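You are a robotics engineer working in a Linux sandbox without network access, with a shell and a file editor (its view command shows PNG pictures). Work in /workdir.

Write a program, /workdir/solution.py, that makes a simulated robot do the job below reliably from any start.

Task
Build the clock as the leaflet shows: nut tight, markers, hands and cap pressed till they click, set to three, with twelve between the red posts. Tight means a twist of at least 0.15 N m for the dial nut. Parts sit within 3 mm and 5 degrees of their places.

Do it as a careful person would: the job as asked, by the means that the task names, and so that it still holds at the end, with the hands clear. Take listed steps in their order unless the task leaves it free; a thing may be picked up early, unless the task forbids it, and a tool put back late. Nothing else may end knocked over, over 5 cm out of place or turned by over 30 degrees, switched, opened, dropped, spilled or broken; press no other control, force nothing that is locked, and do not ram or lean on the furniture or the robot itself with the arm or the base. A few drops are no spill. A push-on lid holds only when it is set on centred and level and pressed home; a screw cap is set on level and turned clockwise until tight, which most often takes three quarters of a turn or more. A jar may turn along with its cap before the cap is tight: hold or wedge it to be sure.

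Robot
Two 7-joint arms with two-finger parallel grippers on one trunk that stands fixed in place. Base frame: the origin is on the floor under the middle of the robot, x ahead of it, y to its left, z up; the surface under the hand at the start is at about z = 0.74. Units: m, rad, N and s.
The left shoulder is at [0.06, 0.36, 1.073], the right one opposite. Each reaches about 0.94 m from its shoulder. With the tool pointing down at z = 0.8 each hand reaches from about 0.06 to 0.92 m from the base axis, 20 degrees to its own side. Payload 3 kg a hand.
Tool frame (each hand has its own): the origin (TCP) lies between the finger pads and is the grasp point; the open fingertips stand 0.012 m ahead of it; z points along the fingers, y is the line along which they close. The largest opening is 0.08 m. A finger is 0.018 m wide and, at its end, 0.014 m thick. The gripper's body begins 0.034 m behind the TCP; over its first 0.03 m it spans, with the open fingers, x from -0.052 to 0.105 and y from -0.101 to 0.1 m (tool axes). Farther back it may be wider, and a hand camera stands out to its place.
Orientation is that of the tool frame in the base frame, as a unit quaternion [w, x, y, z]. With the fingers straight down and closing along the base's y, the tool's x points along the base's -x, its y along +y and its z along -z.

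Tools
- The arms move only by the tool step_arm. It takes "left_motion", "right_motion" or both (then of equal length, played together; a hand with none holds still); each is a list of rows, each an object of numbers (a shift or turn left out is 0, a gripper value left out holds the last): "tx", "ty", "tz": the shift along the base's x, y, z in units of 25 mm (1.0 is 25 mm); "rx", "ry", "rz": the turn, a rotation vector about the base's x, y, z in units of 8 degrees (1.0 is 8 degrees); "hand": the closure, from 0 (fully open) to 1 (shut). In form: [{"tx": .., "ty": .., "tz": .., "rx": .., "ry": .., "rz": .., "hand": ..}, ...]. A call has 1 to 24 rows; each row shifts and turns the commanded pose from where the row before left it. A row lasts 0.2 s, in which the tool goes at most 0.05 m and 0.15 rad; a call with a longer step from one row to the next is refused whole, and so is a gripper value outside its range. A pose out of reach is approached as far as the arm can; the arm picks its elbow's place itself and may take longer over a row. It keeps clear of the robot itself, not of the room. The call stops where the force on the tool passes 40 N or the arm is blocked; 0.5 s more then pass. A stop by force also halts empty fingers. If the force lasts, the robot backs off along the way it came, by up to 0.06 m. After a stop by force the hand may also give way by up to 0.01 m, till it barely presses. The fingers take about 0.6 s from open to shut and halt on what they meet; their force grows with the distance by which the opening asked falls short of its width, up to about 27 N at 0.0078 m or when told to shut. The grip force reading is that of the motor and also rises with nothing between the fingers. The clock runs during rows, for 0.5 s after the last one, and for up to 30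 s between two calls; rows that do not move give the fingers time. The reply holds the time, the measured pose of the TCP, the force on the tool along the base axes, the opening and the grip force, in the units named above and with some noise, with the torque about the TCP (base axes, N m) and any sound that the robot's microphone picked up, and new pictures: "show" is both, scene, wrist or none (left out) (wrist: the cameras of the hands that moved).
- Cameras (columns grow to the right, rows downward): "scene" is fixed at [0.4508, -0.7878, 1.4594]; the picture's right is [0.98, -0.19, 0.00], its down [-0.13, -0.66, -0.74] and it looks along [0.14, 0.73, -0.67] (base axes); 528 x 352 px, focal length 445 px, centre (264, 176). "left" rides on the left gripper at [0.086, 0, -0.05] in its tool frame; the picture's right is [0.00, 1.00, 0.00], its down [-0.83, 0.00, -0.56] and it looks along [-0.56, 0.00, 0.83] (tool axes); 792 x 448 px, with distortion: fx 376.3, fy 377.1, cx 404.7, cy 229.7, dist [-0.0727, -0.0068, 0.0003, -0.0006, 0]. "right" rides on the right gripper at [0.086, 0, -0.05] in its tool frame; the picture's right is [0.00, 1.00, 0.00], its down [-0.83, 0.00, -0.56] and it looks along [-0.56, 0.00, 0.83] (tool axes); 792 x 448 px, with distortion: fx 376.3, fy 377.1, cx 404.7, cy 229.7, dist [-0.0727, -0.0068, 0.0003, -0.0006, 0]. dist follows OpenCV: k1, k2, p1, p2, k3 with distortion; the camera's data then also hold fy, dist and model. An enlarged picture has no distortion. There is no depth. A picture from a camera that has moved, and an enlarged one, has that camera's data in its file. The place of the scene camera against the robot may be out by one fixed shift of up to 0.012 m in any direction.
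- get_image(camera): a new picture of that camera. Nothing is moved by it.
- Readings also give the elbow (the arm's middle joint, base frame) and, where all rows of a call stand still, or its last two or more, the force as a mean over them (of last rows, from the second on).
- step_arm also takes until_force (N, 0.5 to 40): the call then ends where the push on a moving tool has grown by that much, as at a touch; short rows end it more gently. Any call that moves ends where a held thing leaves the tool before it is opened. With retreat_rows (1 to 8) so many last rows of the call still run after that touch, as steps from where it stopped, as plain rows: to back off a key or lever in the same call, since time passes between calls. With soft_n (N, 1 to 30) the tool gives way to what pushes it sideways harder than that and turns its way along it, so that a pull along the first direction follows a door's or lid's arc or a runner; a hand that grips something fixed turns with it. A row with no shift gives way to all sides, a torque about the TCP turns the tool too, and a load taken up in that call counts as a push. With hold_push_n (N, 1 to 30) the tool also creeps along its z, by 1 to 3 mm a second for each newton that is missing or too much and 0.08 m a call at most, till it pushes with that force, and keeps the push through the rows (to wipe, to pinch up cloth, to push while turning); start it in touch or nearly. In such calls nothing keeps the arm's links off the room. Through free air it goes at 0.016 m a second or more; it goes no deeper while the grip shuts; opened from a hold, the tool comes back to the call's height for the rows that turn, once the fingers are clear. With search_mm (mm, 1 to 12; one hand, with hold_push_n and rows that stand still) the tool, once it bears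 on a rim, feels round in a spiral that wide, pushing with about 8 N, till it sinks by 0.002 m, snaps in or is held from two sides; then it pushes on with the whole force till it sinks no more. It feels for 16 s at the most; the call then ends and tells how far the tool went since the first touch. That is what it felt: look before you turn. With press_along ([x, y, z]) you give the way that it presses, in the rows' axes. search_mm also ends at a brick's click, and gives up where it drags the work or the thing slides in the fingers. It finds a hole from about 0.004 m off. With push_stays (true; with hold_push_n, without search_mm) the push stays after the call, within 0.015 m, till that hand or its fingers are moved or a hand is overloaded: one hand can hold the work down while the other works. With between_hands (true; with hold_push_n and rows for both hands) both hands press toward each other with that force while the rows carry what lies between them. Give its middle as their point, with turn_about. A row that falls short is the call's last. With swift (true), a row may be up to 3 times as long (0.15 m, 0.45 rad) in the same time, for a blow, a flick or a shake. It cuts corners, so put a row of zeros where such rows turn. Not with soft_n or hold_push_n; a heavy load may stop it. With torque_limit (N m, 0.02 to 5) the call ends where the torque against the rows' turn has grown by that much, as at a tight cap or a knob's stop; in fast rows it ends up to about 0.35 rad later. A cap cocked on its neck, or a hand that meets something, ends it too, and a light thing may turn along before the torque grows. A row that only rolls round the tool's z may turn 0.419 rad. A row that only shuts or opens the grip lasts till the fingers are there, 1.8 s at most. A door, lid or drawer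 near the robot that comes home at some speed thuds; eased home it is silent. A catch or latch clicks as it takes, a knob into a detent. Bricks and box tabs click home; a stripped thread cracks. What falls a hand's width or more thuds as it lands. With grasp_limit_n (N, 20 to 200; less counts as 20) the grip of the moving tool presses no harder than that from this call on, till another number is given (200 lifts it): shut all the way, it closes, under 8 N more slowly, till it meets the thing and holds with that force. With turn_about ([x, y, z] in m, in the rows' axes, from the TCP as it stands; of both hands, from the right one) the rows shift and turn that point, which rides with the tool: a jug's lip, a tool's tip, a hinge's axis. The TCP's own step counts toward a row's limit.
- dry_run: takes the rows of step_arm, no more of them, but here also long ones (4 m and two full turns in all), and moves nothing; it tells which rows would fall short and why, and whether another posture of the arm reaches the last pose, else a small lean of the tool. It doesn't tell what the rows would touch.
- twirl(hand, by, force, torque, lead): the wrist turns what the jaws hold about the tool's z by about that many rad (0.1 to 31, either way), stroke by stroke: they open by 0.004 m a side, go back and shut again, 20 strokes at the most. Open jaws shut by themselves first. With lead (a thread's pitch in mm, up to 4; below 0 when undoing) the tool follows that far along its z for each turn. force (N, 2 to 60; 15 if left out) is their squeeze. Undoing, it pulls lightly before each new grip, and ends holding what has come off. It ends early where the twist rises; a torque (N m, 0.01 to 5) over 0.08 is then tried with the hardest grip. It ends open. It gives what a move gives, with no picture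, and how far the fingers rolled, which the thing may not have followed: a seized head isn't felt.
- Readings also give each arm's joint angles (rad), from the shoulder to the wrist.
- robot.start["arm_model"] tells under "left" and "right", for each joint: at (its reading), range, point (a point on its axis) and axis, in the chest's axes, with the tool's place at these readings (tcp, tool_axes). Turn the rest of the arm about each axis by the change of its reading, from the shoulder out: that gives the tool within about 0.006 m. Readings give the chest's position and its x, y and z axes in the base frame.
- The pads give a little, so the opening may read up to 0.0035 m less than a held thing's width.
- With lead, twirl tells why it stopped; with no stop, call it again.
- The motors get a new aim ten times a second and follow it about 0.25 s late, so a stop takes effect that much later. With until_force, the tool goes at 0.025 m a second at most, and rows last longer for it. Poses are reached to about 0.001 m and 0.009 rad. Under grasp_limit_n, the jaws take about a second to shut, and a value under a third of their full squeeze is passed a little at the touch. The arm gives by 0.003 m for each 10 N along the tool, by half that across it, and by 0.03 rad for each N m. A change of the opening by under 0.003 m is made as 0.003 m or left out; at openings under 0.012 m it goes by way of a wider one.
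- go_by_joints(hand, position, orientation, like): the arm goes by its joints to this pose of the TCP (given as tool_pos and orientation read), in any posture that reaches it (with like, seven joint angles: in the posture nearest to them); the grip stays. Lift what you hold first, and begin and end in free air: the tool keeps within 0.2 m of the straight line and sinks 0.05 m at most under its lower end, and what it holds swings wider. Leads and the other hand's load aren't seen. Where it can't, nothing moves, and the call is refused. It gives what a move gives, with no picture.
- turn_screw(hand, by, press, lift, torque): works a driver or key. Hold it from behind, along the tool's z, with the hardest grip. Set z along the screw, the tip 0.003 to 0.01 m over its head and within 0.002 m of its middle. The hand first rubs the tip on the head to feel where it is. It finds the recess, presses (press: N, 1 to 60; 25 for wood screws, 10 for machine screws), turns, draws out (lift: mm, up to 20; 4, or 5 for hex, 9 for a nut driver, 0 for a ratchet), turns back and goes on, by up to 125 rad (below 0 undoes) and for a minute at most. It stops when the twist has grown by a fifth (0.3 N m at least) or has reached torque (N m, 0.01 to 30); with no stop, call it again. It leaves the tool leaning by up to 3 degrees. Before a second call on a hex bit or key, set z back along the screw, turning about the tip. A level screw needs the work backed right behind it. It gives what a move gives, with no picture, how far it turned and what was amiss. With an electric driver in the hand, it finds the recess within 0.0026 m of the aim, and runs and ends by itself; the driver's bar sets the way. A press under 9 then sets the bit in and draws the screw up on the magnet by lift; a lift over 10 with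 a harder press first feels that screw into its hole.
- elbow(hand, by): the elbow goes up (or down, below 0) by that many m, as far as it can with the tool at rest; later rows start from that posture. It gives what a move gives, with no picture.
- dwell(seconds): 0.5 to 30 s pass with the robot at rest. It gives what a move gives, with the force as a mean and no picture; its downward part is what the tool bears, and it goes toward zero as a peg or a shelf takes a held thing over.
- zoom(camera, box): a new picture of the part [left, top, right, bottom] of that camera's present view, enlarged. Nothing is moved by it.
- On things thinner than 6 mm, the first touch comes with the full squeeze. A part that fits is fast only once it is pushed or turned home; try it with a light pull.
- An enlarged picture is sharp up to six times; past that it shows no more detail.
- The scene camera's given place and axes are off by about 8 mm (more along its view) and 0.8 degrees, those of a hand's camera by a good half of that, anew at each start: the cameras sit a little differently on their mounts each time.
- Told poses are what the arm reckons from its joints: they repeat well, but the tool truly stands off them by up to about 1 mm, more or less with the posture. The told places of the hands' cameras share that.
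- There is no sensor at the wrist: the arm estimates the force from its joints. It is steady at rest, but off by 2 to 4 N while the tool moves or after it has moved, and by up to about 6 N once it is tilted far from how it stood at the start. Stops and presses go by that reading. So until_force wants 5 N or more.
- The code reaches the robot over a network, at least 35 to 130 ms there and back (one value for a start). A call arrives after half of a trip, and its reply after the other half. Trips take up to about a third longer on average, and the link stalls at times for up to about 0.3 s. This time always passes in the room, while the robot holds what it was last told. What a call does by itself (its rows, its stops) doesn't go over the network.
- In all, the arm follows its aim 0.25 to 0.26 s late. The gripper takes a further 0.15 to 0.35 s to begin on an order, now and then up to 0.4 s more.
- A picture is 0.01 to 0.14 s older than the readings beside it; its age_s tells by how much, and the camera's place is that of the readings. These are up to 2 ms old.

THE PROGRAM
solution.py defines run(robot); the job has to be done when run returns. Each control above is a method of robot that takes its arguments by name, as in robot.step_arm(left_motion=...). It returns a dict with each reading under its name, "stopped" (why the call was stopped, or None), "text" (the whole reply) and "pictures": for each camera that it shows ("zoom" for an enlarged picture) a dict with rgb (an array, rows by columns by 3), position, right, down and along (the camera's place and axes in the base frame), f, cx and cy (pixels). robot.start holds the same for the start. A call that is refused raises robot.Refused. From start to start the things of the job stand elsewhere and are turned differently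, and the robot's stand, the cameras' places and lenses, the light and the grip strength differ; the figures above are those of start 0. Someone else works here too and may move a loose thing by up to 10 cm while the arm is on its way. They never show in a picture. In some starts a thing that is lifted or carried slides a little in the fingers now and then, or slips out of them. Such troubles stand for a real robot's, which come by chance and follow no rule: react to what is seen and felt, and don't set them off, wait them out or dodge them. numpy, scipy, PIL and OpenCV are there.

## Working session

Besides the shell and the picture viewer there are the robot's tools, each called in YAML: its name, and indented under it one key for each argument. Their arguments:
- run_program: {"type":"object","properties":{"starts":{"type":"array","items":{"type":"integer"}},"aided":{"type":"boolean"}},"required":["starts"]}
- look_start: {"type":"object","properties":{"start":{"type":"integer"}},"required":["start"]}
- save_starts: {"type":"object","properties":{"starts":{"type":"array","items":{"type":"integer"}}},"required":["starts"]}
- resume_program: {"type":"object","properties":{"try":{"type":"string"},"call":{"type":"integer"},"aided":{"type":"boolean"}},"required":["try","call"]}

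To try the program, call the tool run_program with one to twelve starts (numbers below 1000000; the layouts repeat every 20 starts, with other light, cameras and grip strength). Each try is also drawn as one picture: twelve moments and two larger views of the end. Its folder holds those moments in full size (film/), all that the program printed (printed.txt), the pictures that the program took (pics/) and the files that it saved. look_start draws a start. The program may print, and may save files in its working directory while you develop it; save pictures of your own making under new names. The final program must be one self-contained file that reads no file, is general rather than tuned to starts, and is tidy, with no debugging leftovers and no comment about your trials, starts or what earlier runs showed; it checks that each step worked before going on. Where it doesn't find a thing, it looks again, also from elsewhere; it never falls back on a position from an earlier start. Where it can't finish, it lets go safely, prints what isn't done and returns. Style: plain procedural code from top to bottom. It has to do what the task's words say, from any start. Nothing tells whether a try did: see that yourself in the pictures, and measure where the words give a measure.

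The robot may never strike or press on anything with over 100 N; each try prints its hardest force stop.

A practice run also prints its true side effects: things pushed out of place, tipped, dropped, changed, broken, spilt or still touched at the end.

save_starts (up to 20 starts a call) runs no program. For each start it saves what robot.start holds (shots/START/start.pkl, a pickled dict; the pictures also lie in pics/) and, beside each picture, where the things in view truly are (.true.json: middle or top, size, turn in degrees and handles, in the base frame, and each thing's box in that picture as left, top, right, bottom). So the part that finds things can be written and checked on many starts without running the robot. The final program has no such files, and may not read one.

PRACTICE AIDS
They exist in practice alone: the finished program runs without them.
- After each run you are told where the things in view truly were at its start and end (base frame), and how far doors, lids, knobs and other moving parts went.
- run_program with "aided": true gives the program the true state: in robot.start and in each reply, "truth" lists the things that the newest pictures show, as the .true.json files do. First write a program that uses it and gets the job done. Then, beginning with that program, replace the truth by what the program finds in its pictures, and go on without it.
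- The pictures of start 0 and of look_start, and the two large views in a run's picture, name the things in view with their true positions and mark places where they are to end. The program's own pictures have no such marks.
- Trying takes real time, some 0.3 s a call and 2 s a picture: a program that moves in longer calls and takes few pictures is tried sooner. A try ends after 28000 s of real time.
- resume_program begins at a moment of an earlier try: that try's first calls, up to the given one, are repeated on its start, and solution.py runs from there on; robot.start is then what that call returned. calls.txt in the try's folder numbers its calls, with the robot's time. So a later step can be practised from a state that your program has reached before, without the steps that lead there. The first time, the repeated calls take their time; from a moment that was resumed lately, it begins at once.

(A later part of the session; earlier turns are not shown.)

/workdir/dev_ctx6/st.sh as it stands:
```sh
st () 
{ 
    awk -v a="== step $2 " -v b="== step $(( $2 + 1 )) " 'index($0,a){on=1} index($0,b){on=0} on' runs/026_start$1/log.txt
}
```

```bash
cd /workdir && cat dev/p6_parts.py
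```

```text
# ---------------------------------------------------------------- finding and picking up the round parts

def part_size(part):
    return part.blade[-1][0] if len(part.blade) else part.radius


def part_doubts(part, level, height):
    return doubts(level, height, 3 * DEG if len(part.blade) else 0.0)


def part_corners(part, pose, margin=0.0):
    """Points round a part's body and round the end of its pin."""
    rings = [ring(part.radius + margin, z, 12) for z in (margin, -part.height - margin)]
    return place(pose, np.vstack(rings + [ring(part.pin_radius, -part.height - part.pin, 12)])[:, :3])


def hide_part(view, part, pose, margin=MM):
    hide(view, part_corners(part, pose, margin))
    if len(part.blade):
        hide(view, place(pose, [(x, side * (y + margin), -part.height) for x, y in [(0, 4 * MM), *part.blade] for side in (-1, 1)]))


def over_clock(point, half=PANEL_HALF):
    return np.abs(place(inverse(W.panel), point)[:2]).max() < half


def look_poses(hand, spot, distance, pitch):
    """Tool poses from which a hand can look at a spot, within its reach and away from the trunk and the room's sides."""
    poses = [viewpoint(hand, spot, distance, yaw * DEG, pitch) for yaw in (0, -30, 30, -60, 60, -90, 90)]
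    return [pose for pose in poses if spare_reach(hand, pose) > 5 * MM and spare_roll(hand, pose) > 8 * DEG
            and not cramped(hand, pose) and pose[0] > 0.33 and place(tool_frame(pose), HAND_POINTS)[:, 1].max() < 0.5]


def examine(hand, name, spot):
    """Looks from two sides for a part that lies in any way near a spot. Returns its pose, or None."""
    part, views = PARTS[name], []
    inward = np.clip(bearing(W.cradle[:3, 3] - spot), -45 * DEG, 45 * DEG)
    pairs = [(abs(a[3] + b[3] - 2 * inward) + abs(b[3] - a[3] - 90 * DEG) + 9 * (looker != hand), looker, a, b)
             for looker in HANDS for a, b in permutations(look_poses(looker, spot, 0.2, 15 * DEG), 2) if b[3] - a[3] > 50 * DEG]
    if not pairs:
        return None
    _, hand, *poses = min(pairs, key=lambda pair: pair[0])
    for pose in poses:
        travel(hand, pose)
        views.append(close_view(hand, spot, part_size(part) + 22 * MM))
    pose, score = fit_stray(views, part, spot)
    tint = looks_like(views, name, pose)
    print("   stray", name, spot * 1000, middle_of(part, pose) * 1000, round(lean_of(pose) / DEG), round(bearing(-pose[:, 2]) / DEG), round(score, 2), tint)
    if score < 0.61 or not tint:
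        return None
    W.examined = SimpleNamespace(pose=pose, views=views)
    for view in views:
        hide_part(view, part, pose, 1.5 * MM)
        view.edges = cv2.dilate(np.uint8(np.abs(edge_field(view.shade, view.clear)) > 0.3), np.ones((7, 7), np.uint8))
    return pose


def is_examined(pose):
    return W.examined is not None and W.examined.pose is pose


def strays(name, view, near, within):
    """Yields the poses of parts that have fallen or been moved to within some distance of a point, likeliest first."""
    part, spots = PARTS[name], []
    on_panel = W.panel[2, 3] + part.height / 2
    for spot in find_patches(view, name, W.table + BOARD + part.height)[:40]:
        higher = on_level(view, project(view, spot), on_panel)
        spots.append(higher if W.panel_seated and over_clock(higher) else spot)
    for lifted in (0, part.pin) if W.panel_seated else ():
        poses = find_parts(view, name, on_panel + part.height / 2 + lifted)
        spots += [middle_of(part, pose) for pose in poses if over_clock(pose[:3, 3])]
    done = [(hole_point(hour), 11 * MM) for hour in W.filled]
    done += [(W.panel[:3, 3], 25 * MM)] * (name in ("large marker", "small marker", "minute hand"))
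    found = [spot_stray(view, part, spot) for spot in spots if apart(spot, near) < within and is_in_front(spot)]
    for spot, score in sorted(found, key=lambda item: apart(item[0], near) / within / 4 - item[1])[:6 + len(done)]:
        if score > 0.55 and all(apart(spot, point) > reach for point, reach in done + W.dismissed):
            W.dismissed.append((spot, 10 * MM))
            pose = examine(view.hand, name, spot)
            if pose is not None and all(apart(pose[:3, 3], point) > 4 * MM for point, _ in done):
                yield pose


def is_in_front(point):
    """Whether a point lies well in front of the leaflet, which stands behind the cradle, or to its side."""
    return point[0] < W.cradle[0, 3] + 135 * MM or point[1] > W.cradle[1, 3] + 0.2


def sightings(name, hand):
    """Yields rough poses of loose parts of this kind: near where one was lost or put, then as laid out, then anywhere."""
    spot, W.lost, W.dismissed, views, tried = W.lost, None, [], [], []
    if spot is not None:
        if W.taken is not None and apart(spot, W.taken[:3, 3]) < 15 * MM:
            yield W.taken
        for pose in look_poses(hand, np.r_[spot[:2], W.table + 30 * MM], 0.27, 22 * DEG)[::3]:
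            travel(hand, pose)
            yield from strays(name, wide_view(hand), spot, 0.2)
    for view in look_around(hand):
        views.append(view)
        for pose in find_parts(view, name)[:3] if any(view is known for known in W.views) else ():
            if (is_in_front(pose[:3, 3]) or likeness([view], partial(round_outline, PARTS[name]), pose) > 0.7) and sum(
                    apart(pose[:3, 3], point) < 5 * MM for point in tried) < 2:
                tried.append(pose[:3, 3])
                yield pose
                W.views.clear()
                break
    for view in views[::-1]:
        yield from strays(name, view, W.cradle[:3, 3] if spot is None else spot, 0.6)


def measure_part(hand, name, rough, yaw):
    """Comes down over a part that seems upright, looking at it from two heights. Returns its pose, or None."""
    part, pose, views = PARTS[name], rough, []
    outline = partial(round_outline, part)
    for height, span in ((max(W.table + CARRY - rough[2, 3], 80 * MM), 12 * MM), (FINGERTIP + 22 * MM, 6 * MM)):
        travel(hand, pose_at(pose[:3, 3] + height * UP, yaw))
        views.append(close_view(hand, place(pose, [(0, 0, 0), (part_size(part), 0, 0)]), part.radius + span + 4 * MM))
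        pose = search(views[-1:], partial(round_outline, without_blade(part)), [pose], span, 0.5 * MM)[0]
        if len(part.blade):
            pose = aim_blade(views[-1:], part, pose, 25)[0]
        doubt = part_doubts(part, MM, 0) + doubts(ray=along_ray(views[-1], pose[:3, 3], 3 * MM))
        pose = fit(views[-1:], outline, pose, doubt)[0]
        score = likeness(views[-1:], outline, pose)
        print("   part", name, pose[:3, 3] * 1000, round(score, 2), tint_fits(views[-1], name, pose))
        if score < 0.5:
            return None
    both = fit(views, outline, pose, part_doubts(part, 2 * MM, 3 * MM), 2 * MM)[0]
    z = (both[2, 3] + 2 * rough[2, 3]) / 3 if abs(both[2, 3] - rough[2, 3]) < 3 * MM else both[2, 3]
    pose[:3, 3] = on_level(views[-1], project(views[-1], pose[:3, 3]), z)
    detailed = partial(fallen_outline, part)
    if part.pin and evidence(views, detailed, flipped(part, both)) > 0.9 * evidence(views, detailed, both):
        closer = examine(hand, name, middle_of(part, pose))
        pose = pose if closer is None or is_upright(part, closer) else closer
    return pose if looks_like(views, name, pose) else None


def is_upright(part, pose):
    return lean_of(pose) < 9 * DEG or (part.bore and not len(part.blade) and lean_of(pose) > 171 * DEG)


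def grip_pose(part, pose, yaw, pitch=0.0, aside=0.0):
    """The tool pose for gripping a part. A lying one is taken at the pads' edge, so that its foot stands out."""
    if is_upright(part, pose) and not pitch:
        return pose_at(middle_of(part, pose) + (part.height / 2 + FINGERTIP - part.grip) * UP + aside * heading(yaw), yaw)
    goal = pose_at(np.zeros(3), yaw, pitch)
    axes, middle = tool_frame(goal)[:3, :3], middle_of(part, pose)
    x = -7 * MM * np.sign(pitch) if pitch else np.clip(aside - 5.5 * MM * (pose[:3, 2] @ axes[:, 0]), -5.5 * MM, 5.5 * MM)
    above = middle[2] - part_corners(part, pose)[:, 2].min() - min(MM, part.height / 8)
    depth = (min(above, 8 * MM) - (9 * MM - abs(x)) * abs(np.sin(pitch))) / np.cos(pitch)
    goal[:3] = middle - axes @ [x, 0, FINGERTIP - depth]
    return goal


def clutter(part, pose, goal):
    """The share of the spots in the fingers' way at which both of the last close looks showed an edge of another thing."""
    if not is_examined(pose) or over_clock(pose[:3, 3]):
        return 0.0
    across = part.radius + np.arange(0, 20) * MM
    spots = np.stack(np.meshgrid(np.arange(-9, 10) * MM, np.r_[across, -across], np.arange(1, 9) * MM), -1)
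    return np.all([lookup(view.edges, project(view, place(tool_frame(goal), spots))) for view in W.examined.views], 0).mean()


def finger_room(part, pose, yaw):
    """How far the open fingers stay from the clock's side or, on top of it, from what is mounted there."""
    middle = middle_of(part, pose)
    fingers = [middle + side * (part.radius + 12 * MM) * heading(yaw + np.pi / 2) for side in (-1, 1)]
    if not over_clock(middle):
        return min(np.abs(place(inverse(W.cradle), finger)[:2]).max() for finger in fingers) - POST[1] - 9 * MM
    things = [(hole_point(hour), PARTS[hole_kind(hour)].radius) for hour in W.filled] + [(W.panel[:3, 3], 11 * MM)]
    return min(apart(finger, point) - radius - 11 * MM for finger in fingers for point, radius in things)


def plan_grip(hand, name, pose, pointing=None):
    """The best yaw, pitch and sideways shift of the tool for gripping a part, or None if the hand cannot get at it."""
    part, position, options = PARTS[name], pose[:3, 3], []
    floor = part_corners(part, pose)[:, 2].min()
    blade, lying = bearing(pose[:, 0]), 9 * DEG < lean_of(pose) < 171 * DEG
    best_yaw = blade if len(part.blade) else bearing(-pose[:, 2]) if lying else 0.0
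    ways = [(pitch * DEG, 0.0) for pitch in (0, 15, -15, 30, 40)] + [(0.0, -5 * MM), (0.0, 5 * MM)] * is_examined(pose)
    for yaw in yaw_choices(hand, position, best_yaw + np.arange(0, 360, 180 if len(part.blade) else 15) * DEG):
        cost = abs(yaw)
        if lying and not len(part.blade):
            cost += {0: 0, 180: 5, 90: 9, 270: 9}.get(round((yaw - best_yaw) / DEG) % 360, 16)
        if pointing is not None and not yaw_choices(hand, W.cradle[:3, 3], [yaw + pointing - blade]):
            cost += 30
        for pitch, aside in ways:
            goal = grip_pose(part, pose, yaw, pitch, aside)
            short = max(0, 4 * MM - clearance(goal, floor)) + max(0, -finger_room(part, pose, yaw)) + cramped(hand, goal) / 5
            failures = sum(np.exp(-(apart(goal, tried) / (5 * MM)) ** 2 - (wrap(yaw - tried[3], np.pi) / (20 * DEG)) ** 2)
                           for tried in W.failed_grips)
            awkward = 13 * bool(pitch) + abs(pitch) + 4 * bool(aside) + 150 * np.sqrt(clutter(part, pose, goal))
            if spare_reach(hand, goal) > 5 * MM:
                options.append((cost + 5 * short / MM + 20 * failures + awkward, yaw, pitch, aside))
    return min(options)[1:] if options else None


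def take_part(hand, name, pose, goal):
    """Comes down on a part with open jaws, grips it and lifts it."""
    part, width = PARTS[name], 0.0
    touched = touch_down(hand, goal[2], step=2 * MM)
    if touched and part.height > 5 * MM:
        lift(hand, 0.7 * MM)
    if pose_now(hand)[2] < goal[2] + max(part.grip / 2, 2.5 * MM):
        set_jaws(hand, 2 * part.radius - 3 * MM if name == "rubber washer" else 0)
        width = opening(hand)
    if not min(2 * part.radius, part.height + part.pin + 20 * MM * bool(part.bore)) - 3.5 * MM < width < 2 * part.radius + 4 * MM:
        W.failed_grips.append(goal)
        W.lost = pose[:3, 3]
        raise Trouble(f"the {name} could not be gripped")
    hold(hand, name, pose)
    W.held.pose[1, 3] -= middle_of(part, W.held.pose)[1]
    W.held.gripped = W.held.pose.copy()
    print("   grip", W.held.pose[:3, 3] * 1000, round(goal[3] / DEG), touched)
    move(hand, raised(W.aim[hand], 10 * MM), 0.025)
    rise(hand)


def set_down():
    """Stands the held part on a free spot, as upright as the wrist can manage, to be taken anew. Washers and hands go back
    where they were laid out. The others go on the panel's near edge, where the hand has room to lean far over."""
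    hand, name, held = W.held.hand, W.held.name, W.held.pose
    part, pitch = PARTS[name], np.arctan2(held[0, 2], -held[2, 2])
    if W.panel_seated and part.height > 5 * MM and not len(part.blade):
        panel = square(W.panel)
        spot = place(panel, [-81 * MM, SIDE[hand] * 52 * MM, 0])
        pitch = 90 * DEG if abs(pitch) > 100 * DEG and abs(wrap(pitch - 140 * DEG)) < 90 * DEG else pitch * (pitch > -45 * DEG)
        yaw = bearing(panel[:, 0]) - SIDE[hand] * np.pi * (pitch > 20 * DEG)
    else:
        home = W.homes.get(name, upright(place(square(W.cradle), [-0.17, 0, part.height])))
        spot, pitch = place(home, -part.height * UP), np.clip(pitch, -20 * DEG, 40 * DEG)
        yaws = bearing(home[:, 0]) + np.array([0, np.pi]) if len(part.blade) else np.arange(0, 360, 30) * DEG
        yaw = max(yaw_choices(hand, spot, yaws), key=lambda yaw: min(clearance(pose_at(spot + 10 * MM * UP, yaw, pitch), 0), 4 * MM))
    goal = pose_at(np.zeros(3), yaw, pitch)
    pose = tool_frame(goal) @ held
    goal[:3] = spot - np.r_[middle_of(part, pose)[:2], part_corners(part, pose)[:, 2].min()]
    above = np.r_[goal[:2], W.table + CARRY]
    travel(hand, pose_at(above, yaw))
    move(hand, pose_at(above, yaw, pitch))
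    move(hand, raised(goal, 12 * MM), 0.1)
    touch_down(hand, goal[2] - 5 * MM, step=1.5 * MM)
    print("   set down", round(pitch / DEG), (pose_now(hand) - goal)[:3] * 1000)
    let_go()
    rise(hand)
    move(hand, pose_at(W.aim[hand][:3], yaw))
    W.lost = spot


def try_to_take(name, hand, pose, pointing):
    """Takes a sighted part. If it lies badly or out of this hand's reach, it is set down in a better way instead.
    Returns whether it was there."""
    part = PARTS[name]
    taker = hand if plan_grip(hand, name, pose, pointing) else other(hand)
    plan = plan_grip(taker, name, pose, pointing)
    if plan is None:
        return False
    yaw, pitch, aside = plan
    direct = is_upright(part, pose) and not pitch and not aside
    if not direct and not is_examined(pose):
        pose = examine(taker, name, middle_of(part, pose))
        return pose is not None and try_to_take(name, hand, pose, pointing)
    set_jaws(taker, 2 * part.radius + 10 * MM)
    if direct:
        rough = upright(middle_of(part, pose) + part.height / 2 * UP, bearing(pose[:, 0]))
        pose = measure_part(taker, name, rough, yaw)
        if pose is None or not is_upright(part, pose):
            return pose is not None and try_to_take(name, hand, pose, pointing)
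        yaw += wrap(bearing(pose[:, 0]) - bearing(rough[:, 0]))
    if is_upright(part, pose) and not over_clock(pose[:3, 3], POST[1]):
        W.homes.setdefault(name, pose)
    goal = grip_pose(part, pose, yaw, pitch, aside)
    if direct:
        travel(taker, raised(goal, part.grip + 5 * MM))
    else:
        print("   plan", taker, round(yaw / DEG), round(pitch / DEG), aside * 1000, round(clutter(part, pose, goal), 3))
        above = np.r_[goal[:2], W.table + CARRY]
        travel(taker, pose_at(above, yaw))
        move(taker, pose_at(above, yaw, pitch))
        touch_down(taker, goal[2] + 25 * MM, step=4 * MM)
    W.taken = pose if direct else None
    for view in W.views:
        hide_part(view, part, pose, 4 * MM)
    take_part(taker, name, pose, goal)
    if abs(W.held.pose[1, 2]) > 0.2 and not len(part.blade):
        W.held.pose = inverse(tool_now(taker)) @ frame(middle_of(part, tool_now(taker) @ W.held.pose) + part.height / 2 * UP)
    if taker != hand or not (direct or name in HOURS and is_upright(part, pose)):
        set_down()
    return True


def fetch(name, hand, pointing=None):
    """Gets a part of this kind upright into the hand, unless it is still there from an earlier attempt."""
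    if W.held is not None and W.held.spoiled:
        set_down()
    for _ in range(5):
        if W.held is not None or not any(try_to_take(name, hand, pose, pointing) for pose in sightings(name, hand)):
            break
    if W.held is None:
        raise Trouble(f"the {name} was not found")


def fit_held(view, part, pose, across, along, tip=0.0):
    """Fits a part between the pads, given how far it may be off across and along the fingers and how far tipped."""
    if len(part.blade):
        aimed, score = aim_blade([view], part, pose, 45)
        pose = aimed if score > 0.3 else pose
    doubt = np.diag([across, 0.4 * MM, along, 0, tip, 3 * DEG * bool(len(part.blade))]) @ np.kron(np.eye(2), view.tool[:3, :3].T)
    return fit([view], partial(round_outline, part), pose, doubt, 1.5 * MM, 0.35)


def fit_slid(view, part, expected, tips):
    """Fits a part that has slid along the fingers and may have tipped by one of these angles."""
    axes = view.tool[:3, :3]
    poses = [frame(slide * axes[:, 2]) @ tipped(expected, tip * axes[:, 1], -part.height / 2 * UP)
             for tip in tips for slide in np.arange(-3 * MM, 9 * MM, 0.4 * MM)]
    pose = search([view], partial(round_outline, without_blade(part)), poses, 0.4 * MM, 0.4 * MM, [axes[:, 1], np.zeros(3)])[0]
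    return fit_held(view, part, pose, 0.5 * MM, 2 * MM, 5 * DEG * (len(tips) > 1))


def measure_held(view):
    """Measures again how the part sits in the jaws, and masks it in the picture."""
    name, expected = W.held.name, view.tool @ W.held.gripped
    part = PARTS[name]
    pose, seen = fit_held(view, part, expected, 2 * MM, 0.1 * MM)
    off = (pose - expected)[:3, 3] @ view.tool[:3, 0]
    pose[:3, 3] -= 0.4 * off * view.tool[:3, 0]
    print("   held", round(off * 1000, 2), (inverse(view.tool) @ pose)[:3, 3] * 1000, round(wrap(bearing(pose[:, 0]) - bearing(expected[:, 0])) / DEG, 1), round(seen, 2))
    seen *= abs(off) < 2 * MM
    for tips, margin in (([0.0], 0.1), (np.arange(-24, 25, 4) * DEG, 0.2)):
        if seen < 0.6:
            slid, slid_seen = fit_slid(view, part, expected, tips)
            print("   SLID?", view.tool[:3, :3].T @ (middle_of(part, slid) - middle_of(part, expected)) * 1000, round(lean_of(slid) / DEG), round(slid_seen, 2))
            if slid_seen > max(seen + margin, 0.55):
                pose, seen, W.held.gripped = slid, slid_seen, inverse(view.tool) @ slid
    if seen < 0.35 or not tint_fits(view, name, pose):
        W.held.spoiled = True
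        raise Trouble(f"the {name} is not to be made out in the fingers")
    W.held.pose = inverse(view.tool) @ pose
    hide_part(view, part, pose)


def tool_with(position, yaw):
    """The tool pose at this yaw that has the held part upright, with the middle of its foot at a position."""
    pose = pose_at(np.zeros(3), yaw)
    axis = (tool_frame(pose) @ W.held.pose)[:3, 2]
    pose[4:] = np.cross(axis, UP)[:2] / np.sinc(np.arccos(np.clip(axis[2], -1, 1)) / np.pi)
    pose[:3] = position - place(tool_frame(pose) @ W.held.pose, [0, 0, -PARTS[W.held.name].height])
    return pose


def held_point():
    return place(tool_now(W.held.hand), W.held.pose[:3, 3])
```

```bash
cd /workdir && cat dev/p3_find.py; cat dev/build.sh; cat dev/s.sh; cat dev/st.sh; ls dev
```

```text
# ---------------------------------------------------------------- finding things

def middle_of(part, pose):
    return place(pose, -part.height / 2 * UP)


def turned(pose, angles):
    return [pose @ upright((0, 0, 0), angle) for angle in angles]


def tinted(tint, shades):
    """Which of these shades, given as the logarithms of red, green and blue, have this tint."""
    red, yellow = shades[..., 0] - shades[..., 1], shades[..., 1] - shades[..., 2]
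    if tint == "red":
        return (red > 0.5) & (yellow < 0.35)
    if tint == "gold":
        return (yellow > 0.5) & (red < 0.55)
    return (np.abs(red) < 0.17) & (np.abs(yellow - 0.03) < 0.2)


def shades_at(view, points):
    pixels = project(view, points)
    return lookup(view.shade, pixels)[lookup(view.clear, pixels) > 0]


def tint_fits(view, name, pose):
    """Whether a good share of a part has its tint; the rest may glare or mirror what is near."""
    part = PARTS[name]
    radii = part.bore + np.array([0.3, 0.55, 0.8]) * (part.radius - part.bore)
    body = np.vstack([ring(radius, -share * part.height, 16) for radius in radii for share in (0.1, 0.5)])
    shades = shades_at(view, place(pose, body[:, :3]))
    around = shades_at(view, middle_of(part, pose) + ring(part.radius + 9 * MM, 0)[:, :3])
    if len(shades) < 10 or len(around) < 5:
        return False
    fitting, lighter = tinted(part.tint, shades), shades.mean(1) - np.percentile(around.mean(1), 80)
    on_dark_case = name == "rubber washer" and apart(pose[:3, 3], W.movement[:3, 3]) < CASE_HALF
    if part.tint == "dark" and not on_dark_case:
        fitting &= lighter < -0.15
    if name == "large marker":
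        fitting |= lighter > 0.15
    return fitting.mean() > 0.2


def find_patches(view, name, z):
    """The places at the height z where a picture has a patch of a part's tint and size, best first."""
    part = PARTS[name]
    points, shade, clear = plan_view(view, z, MM)
    shade = cv2.GaussianBlur(shade, (0, 0), 1)
    size = part.radius / MM
    alike = tinted(part.tint, shade) & (clear > 0)
    if part.tint == "dark":
        alike &= cv2.morphologyEx(shade.mean(2), cv2.MORPH_BLACKHAT, np.ones((4 * int(size) + 1,) * 2, np.uint8)) > 0.25
    alike = np.float32(alike)
    scores = cv2.GaussianBlur(alike, (0, 0), 0.6 * size) - cv2.GaussianBlur(alike, (0, 0), 1.5 * size)
    return peaks(points, scores, 0.28, 2 * int(size) + 1)


def flipped(part, pose):
    return pose @ frame(-part.height * UP, turn([np.pi, 0, 0]))


def resting_poses(part, middle):
    """The ways in which a part may lie with its middle at this point."""
    pose, pivot = frame(middle + part.height / 2 * UP), -part.height / 2 * UP
    leans = (15, 30, 45, 60, 75, 90, 105) if part.height > 5 * MM else (12, 24, 36)
    return [pose, flipped(part, pose)] + [tipped(pose, lean * DEG * axis, pivot) for lean in leans
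                                          for axis in heading(np.arange(0, 360, 15) * DEG)]


def aim_blade(views, part, pose, span=180):
    """Turns a hand about its hub, by up to so many degrees, to where the pictures show its blade. Also returns how well."""
    return search(views, partial(blade_outline, part), turned(pose, np.arange(-span, span + 1) * DEG), 0, 0.6 * MM)


def looks_like(views, name, pose):
    """Whether the part at a pose has this kind's tint and, if it is one of the clock's hands, not the other one's blade."""
    if name in HOURS and name != max(HOURS, key=lambda kind: aim_blade(views, PARTS[kind], pose)[1]):
        return False
    return any(tint_fits(view, name, pose) for view in views)


def spot_stray(view, part, rough):
    """Looks in one picture for a part in any attitude near a point. Returns its middle and how well it shows."""
    outline = partial(round_outline, without_blade(part))
    middle = middle_of(part, search([view], outline, resting_poses(part, rough)[::3], 10 * MM, MM)[0])
    pose, score = search([view], outline, resting_poses(part, middle), 1.5 * MM, 0.5 * MM)
    return middle_of(part, pose), score


def evidence(views, outline, pose):
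    """How many of an outline's points the pictures bear out, less a toll for each; unlike a share, it favours more detail."""
    return sum((likeness([view], outline, pose) - 0.3) * len(traced(view, outline, pose)[0]) for view in views)


def fit_stray(views, part, rough):
    """A part in any attitude near a point, from two pictures. Returns its pose and how well it shows."""
    outline, tries, fits = partial(fallen_outline, part), [], []
    middle = spot_stray(views[0], part, rough)[0]
    axes = [5 * unit(middle - views[0].camera[:3, 3]), 0.3 * views[0].camera[:3, 0]]
    for pose in resting_poses(part, middle):
        pose = search(views[:1], outline, [pose], 4 * MM, 0.5 * MM)[0]
        tries.append(search(views, outline, [pose], 4 * MM, 0.25 * MM, axes)[0])
    leaning_tries = sorted(tries, key=lambda pose: -evidence(views, outline, pose))[:8]
    for pose, lean in [(tries[0], 0.0), *((pose, 6 * DEG) for pose in leaning_tries)]:
        for reach in (MM, 0.6 * MM):
            pose = fit(views, outline, pose, doubts(MM, MM, lean=lean, axes=pose[:3, :3]), reach)[0]
        fits += [pose, flipped(part, pose)]
    if len(part.blade):
        outline = partial(round_outline, part)
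        fits = [aim_blade(views, part, pose)[0] for pose in fits]
        fits = [fit(views, outline, pose, doubts(MM, MM, 3 * DEG, 3 * DEG, axes=pose[:3, :3]), 0.6 * MM)[0] for pose in fits]
    best = max(fits, key=lambda pose: evidence(views, outline, pose) * (1.1 if abs(wrap(lean_of(pose), np.pi / 2)) < 4 * DEG else 1))
    return best, likeness(views, partial(round_outline, part), best)


def find_parts(view, name, z=None, least=0.55):
    """The poses of all upright parts of this kind that a picture shows, best first."""
    part, found = PARTS[name], []
    outline = partial(round_outline, part)
    z = W.table + part.top if z is None else z
    for centre in circles(view, z, part.radius - 0.4 * part.bevel)[:60]:
        pose = upright(centre)
        if not tint_fits(view, name, pose):
            continue
        if len(part.blade):
            pose = aim_blade([view], part, pose)[0]
        pose = search([view], outline, [pose], 2 * MM, 0.5 * MM)[0]
        doubt = part_doubts(part, MM, 0) + doubts(ray=along_ray(view, centre, W.mount_doubt[view.hand]))
        pose = fit([view], outline, pose, doubt)[0]
        score = likeness([view], outline, pose)
        new = all(apart(pose[:3, 3], known[:3, 3]) > part.radius for _, known in found)
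        if score > least and new and looks_like([view], name, pose):
            found.append((score, pose))
    W.scores = sorted([round(s, 2) for s, _ in found])[::-1]
    return [pose for _, pose in sorted(found, key=lambda item: -item[0])]


def find_panel(view, z):
    """The panel by its circle of holes, or None."""
    points, shade, clear = plan_view(view, z, MM)
    light = shade[..., 2]
    depth = cv2.morphologyEx(light, cv2.MORPH_BLACKHAT, np.ones((13, 13), np.uint8)) * clear
    holes = peaks(points, cv2.GaussianBlur(depth, (0, 0), 1.5), 0.5, 13)[:200]
    best, best_seen = None, 0.5
    for centre in holes:
        spokes = (holes - centre)[np.abs(np.linalg.norm(holes - centre, axis=1) - HOLE_CIRCLE) < 5 * MM]
        votes = np.exp(12j * bearing(spokes.T)).sum()
        if abs(votes) > 5:
            poses = turned(upright(centre, np.angle(votes) / 12), np.array([-30, 0, 30]) * DEG)
            pose = search([view], panel_outline, poses, 3 * MM, 1.5 * MM)[0]
            pose, seen = fit([view], panel_outline, pose, doubts(5 * MM, 10 * MM, 3 * DEG), 4 * MM)
            if seen > best_seen:
                best, best_seen = pose, seen
    return best


def find_cradle(view):
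    """The cradle by its red posts, with x toward the side between them, or None."""
    points, shade, clear = plan_view(view, W.table + 45 * MM, MM)
    red = np.float32((shade[..., 0] - shade[..., 1] > 0.6) & (shade[..., 1] - shade[..., 2] < 0.25)) * clear
    posts = peaks(points, cv2.GaussianBlur(red, (0, 0), 9), 0.45, 41)[:6]
    spacing, best, best_seen = POST[0] + POST[1], None, 0.45
    for a in posts:
        for b in posts:
            if abs(apart(a, b) - spacing) < 20 * MM:
                yaw = bearing(b - a) - np.pi / 2
                centre = np.r_[((a + b - spacing * heading(yaw)) / 2)[:2], W.table]
                poses = turned(upright(centre, yaw), np.arange(-5, 6) * DEG)
                pose = search([view], cradle_outline, poses, 14 * MM, MM)[0]
                pose, seen = fit([view], cradle_outline, pose, doubts(2 * MM, 2 * MM, 2 * DEG), 1.5 * MM)
                if seen > best_seen:
                    best, best_seen = pose, seen
    return best


def leaning(pose, angles, count=12):
    """A pose and the same one tipped by each angle to all sides, about the middle of the movement's case."""
    middle = frame((0, 0, CASE_HEIGHT / 2))
    return [pose] + [pose @ middle @ frame(rotation=turn(angle * axis)) @ inverse(middle)
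                     for angle in angles for axis in heading(np.arange(count) * 2 * np.pi / count)]


def find_movements(view):
    """Places where a dark case with a brass shaft over it may stand, best first."""
    points, shade, clear = plan_view(view, W.table + 20 * MM, MM)
    light = shade.mean(2)
    bright = cv2.dilate(cv2.GaussianBlur(light, (0, 0), 5), np.ones((91, 91), np.uint8))
    dark = np.float32((light < bright - 0.55) & (np.abs(shade[..., 0] - shade[..., 2]) < 0.22)) * clear
    scores = cv2.GaussianBlur(dark, (0, 0), 14) - cv2.GaussianBlur(dark, (0, 0), 45)
    found = []
    for centre in peaks(points, scores, 0.22, 51)[:5]:
        poses = turned(upright(np.r_[centre[:2], W.table + BOARD]), np.arange(0, 90, 5) * DEG)
        pose, score = search([view], case_outline, poses, 12 * MM, 2 * MM)
        if score > 0.3:
            found.append((score, pose))
    return [pose for _, pose in sorted(found, key=lambda item: -item[0])]


def fit_movement(views, rough):
    """The movement, level or tipped, with x toward its hanger, and the share of its outline that was seen."""
    best, best_seen = rough, 0.0
    for lift in (-8 * MM, -2 * MM, 4 * MM):
        poses = leaning(frame(lift * UP) @ rough, np.arange(6, 32, 6) * DEG, 16)
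        pose = search(views, case_outline, poses, 12 * MM, 2 * MM)[0]
        pose = search(views, case_outline, turned(pose, np.arange(0, 90, 3) * DEG), 4 * MM, 2 * MM)[0]
        pose = fit(views, case_outline, pose, doubts(3 * MM, 3 * MM, 5 * DEG, 5 * DEG), 5 * MM)[0]
        pose = search(views, movement_outline, turned(pose, np.arange(4) * np.pi / 2), 0, MM)[0]
        pose, seen = fit(views, movement_outline, pose, doubts(2 * MM, 2 * MM, 3 * DEG, 3 * DEG), 1.5 * MM)
        if seen > best_seen:
            best, best_seen = pose, seen
    return best, best_seen


# ---------------------------------------------------------------- calibrating the hand cameras

def solve_mount(views, outlines, marks, size_known):
    """The camera's true place on the hand, from upright round marks seen at several turns of the wrist.
    Returns the marks' true places and how closely the pictures agree."""
    def group(eye):
        return np.vstack([carried(frame(mark), outline(eye - mark)) for outline, mark in zip(outlines, marks)])

    def moved(x):
        return marks + np.c_[x[7:].reshape(-1, 2), np.full(len(marks), x[6])]

    def misses(x):
        for view in views:
            view.camera = view.tool @ W.mount[hand] @ nudge(x)
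        places = moved(x)
        off = [(project(view, places[index]) - pixel) / pixels_per_metre(view, places[index])
               for view, index, pixel in sightings]
        rise, growth = places[0, 2] - height, np.sqrt(places.var(0).sum()) - size
        known = [rise, 10 * growth] if size_known else [5 * rise]
        return np.r_[np.ravel(off), 1e-3 * x, known] / MM

    hand, size, height, spread = views[0].hand, np.sqrt(marks.var(0).sum()), marks[0, 2], np.inf
    for span in (24 * MM, 2 * MM):
        sightings = []
        for view in views:
            shift = search([view], group, [frame()], span, span / 12)[0][:3, 3]
            for index, (outline, mark) in enumerate(zip(outlines, marks)):
                pose = search([view], outline, [frame(mark + shift)], 2 * MM + span / 8, 0.5 * MM)[0]
                pose, seen = fit([view], outline, pose, doubts(2 * MM, ray=along_ray(view, mark, span / 2)))
                if seen > 0.6:
                    sightings.append((view, index, project(view, pose[:3, 3])))
        if len(sightings) < 0.6 * len(views) * len(marks):
            return marks, np.inf
        x = least_squares(misses, np.zeros(7 + 2 * len(marks)), loss="soft_l1", f_scale=0.3, x_scale=MM).x
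        spread = np.percentile(np.abs(misses(x)[:2 * len(sightings)]), 85) * MM
        marks = moved(x)
        W.mount[hand] = W.mount[hand] @ nudge(x)
    return marks, spread
#!/bin/bash
# usage: build.sh [LAST] [RESUME_DIR STEP]
cd /workdir
R=None; [ -n "$2" ] && R="('$2',$3)"
{ cat $(ls dev/p[0-9]*.py | LC_ALL=C sort); [ -f dev/x.py ] && cat dev/x.py; echo; echo "LAST=${1:-None}; RESUME=$R; VERBOSE=${V:-0}; KEEP=${K:-1}"; cat dev/hook.py; } > solution.py
python3 -m pyflakes solution.py 2>/dev/null | grep -v "redefinition\|imported but" ; python3 -m py_compile solution.py
[ -n "$2" ] && grep "== step $3 " runs/$2/log.txt
true
#!/bin/bash
# summary of a run's log, one line per step; s.sh RUN [first step [last step]]
grep -v "^  #" /workdir/runs/$1/log.txt | cut -c1-150 | sed 's/  */ /g; s/\[ /[/g; s/ \]/]/g' | awk -v a=${2:-0} -v b=${3:-99} '/^==/{on=($3>=a&&$3<=b); if(on)printf "\n%s:",$0;next}on{printf "%s;",$0}' | cut -c1-${C:-1000}; echo
st () { awk -v a="== step $2 " -v b="== step $(( $2 + 1 )) " 'index($0,a){on=1} index($0,b){on=0} on' /workdir/runs/$1/log.txt; }
ba.py
build.sh
collect.py
data.py
ed.py
geo.py
hook.py
l.sh
lib0.py
m.py
m2.py
mont.py
p1_base.py
p2_vision.py
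p3_find.py
p4_handle.py
p5_movement.py
p6_parts.py
p6b_mount.py
p7_panel.py
p9_run.py
s.sh
st.sh
t1.py
t10.py
t11.py
t12.py
t13.py
t14.py
t15.py
t16.py
t17.py
t18.py
t19.py
t2.py
t20.py
t21.py
t22.py
t23.py
t24.py
t25.py
t26.py
t27.py
t28.py
t3.py
t4.py
t5.py
t6.py
t7.py
t8.py
t9.py
th.py
util.py
x_probe.txt
x_scatter.txt
```

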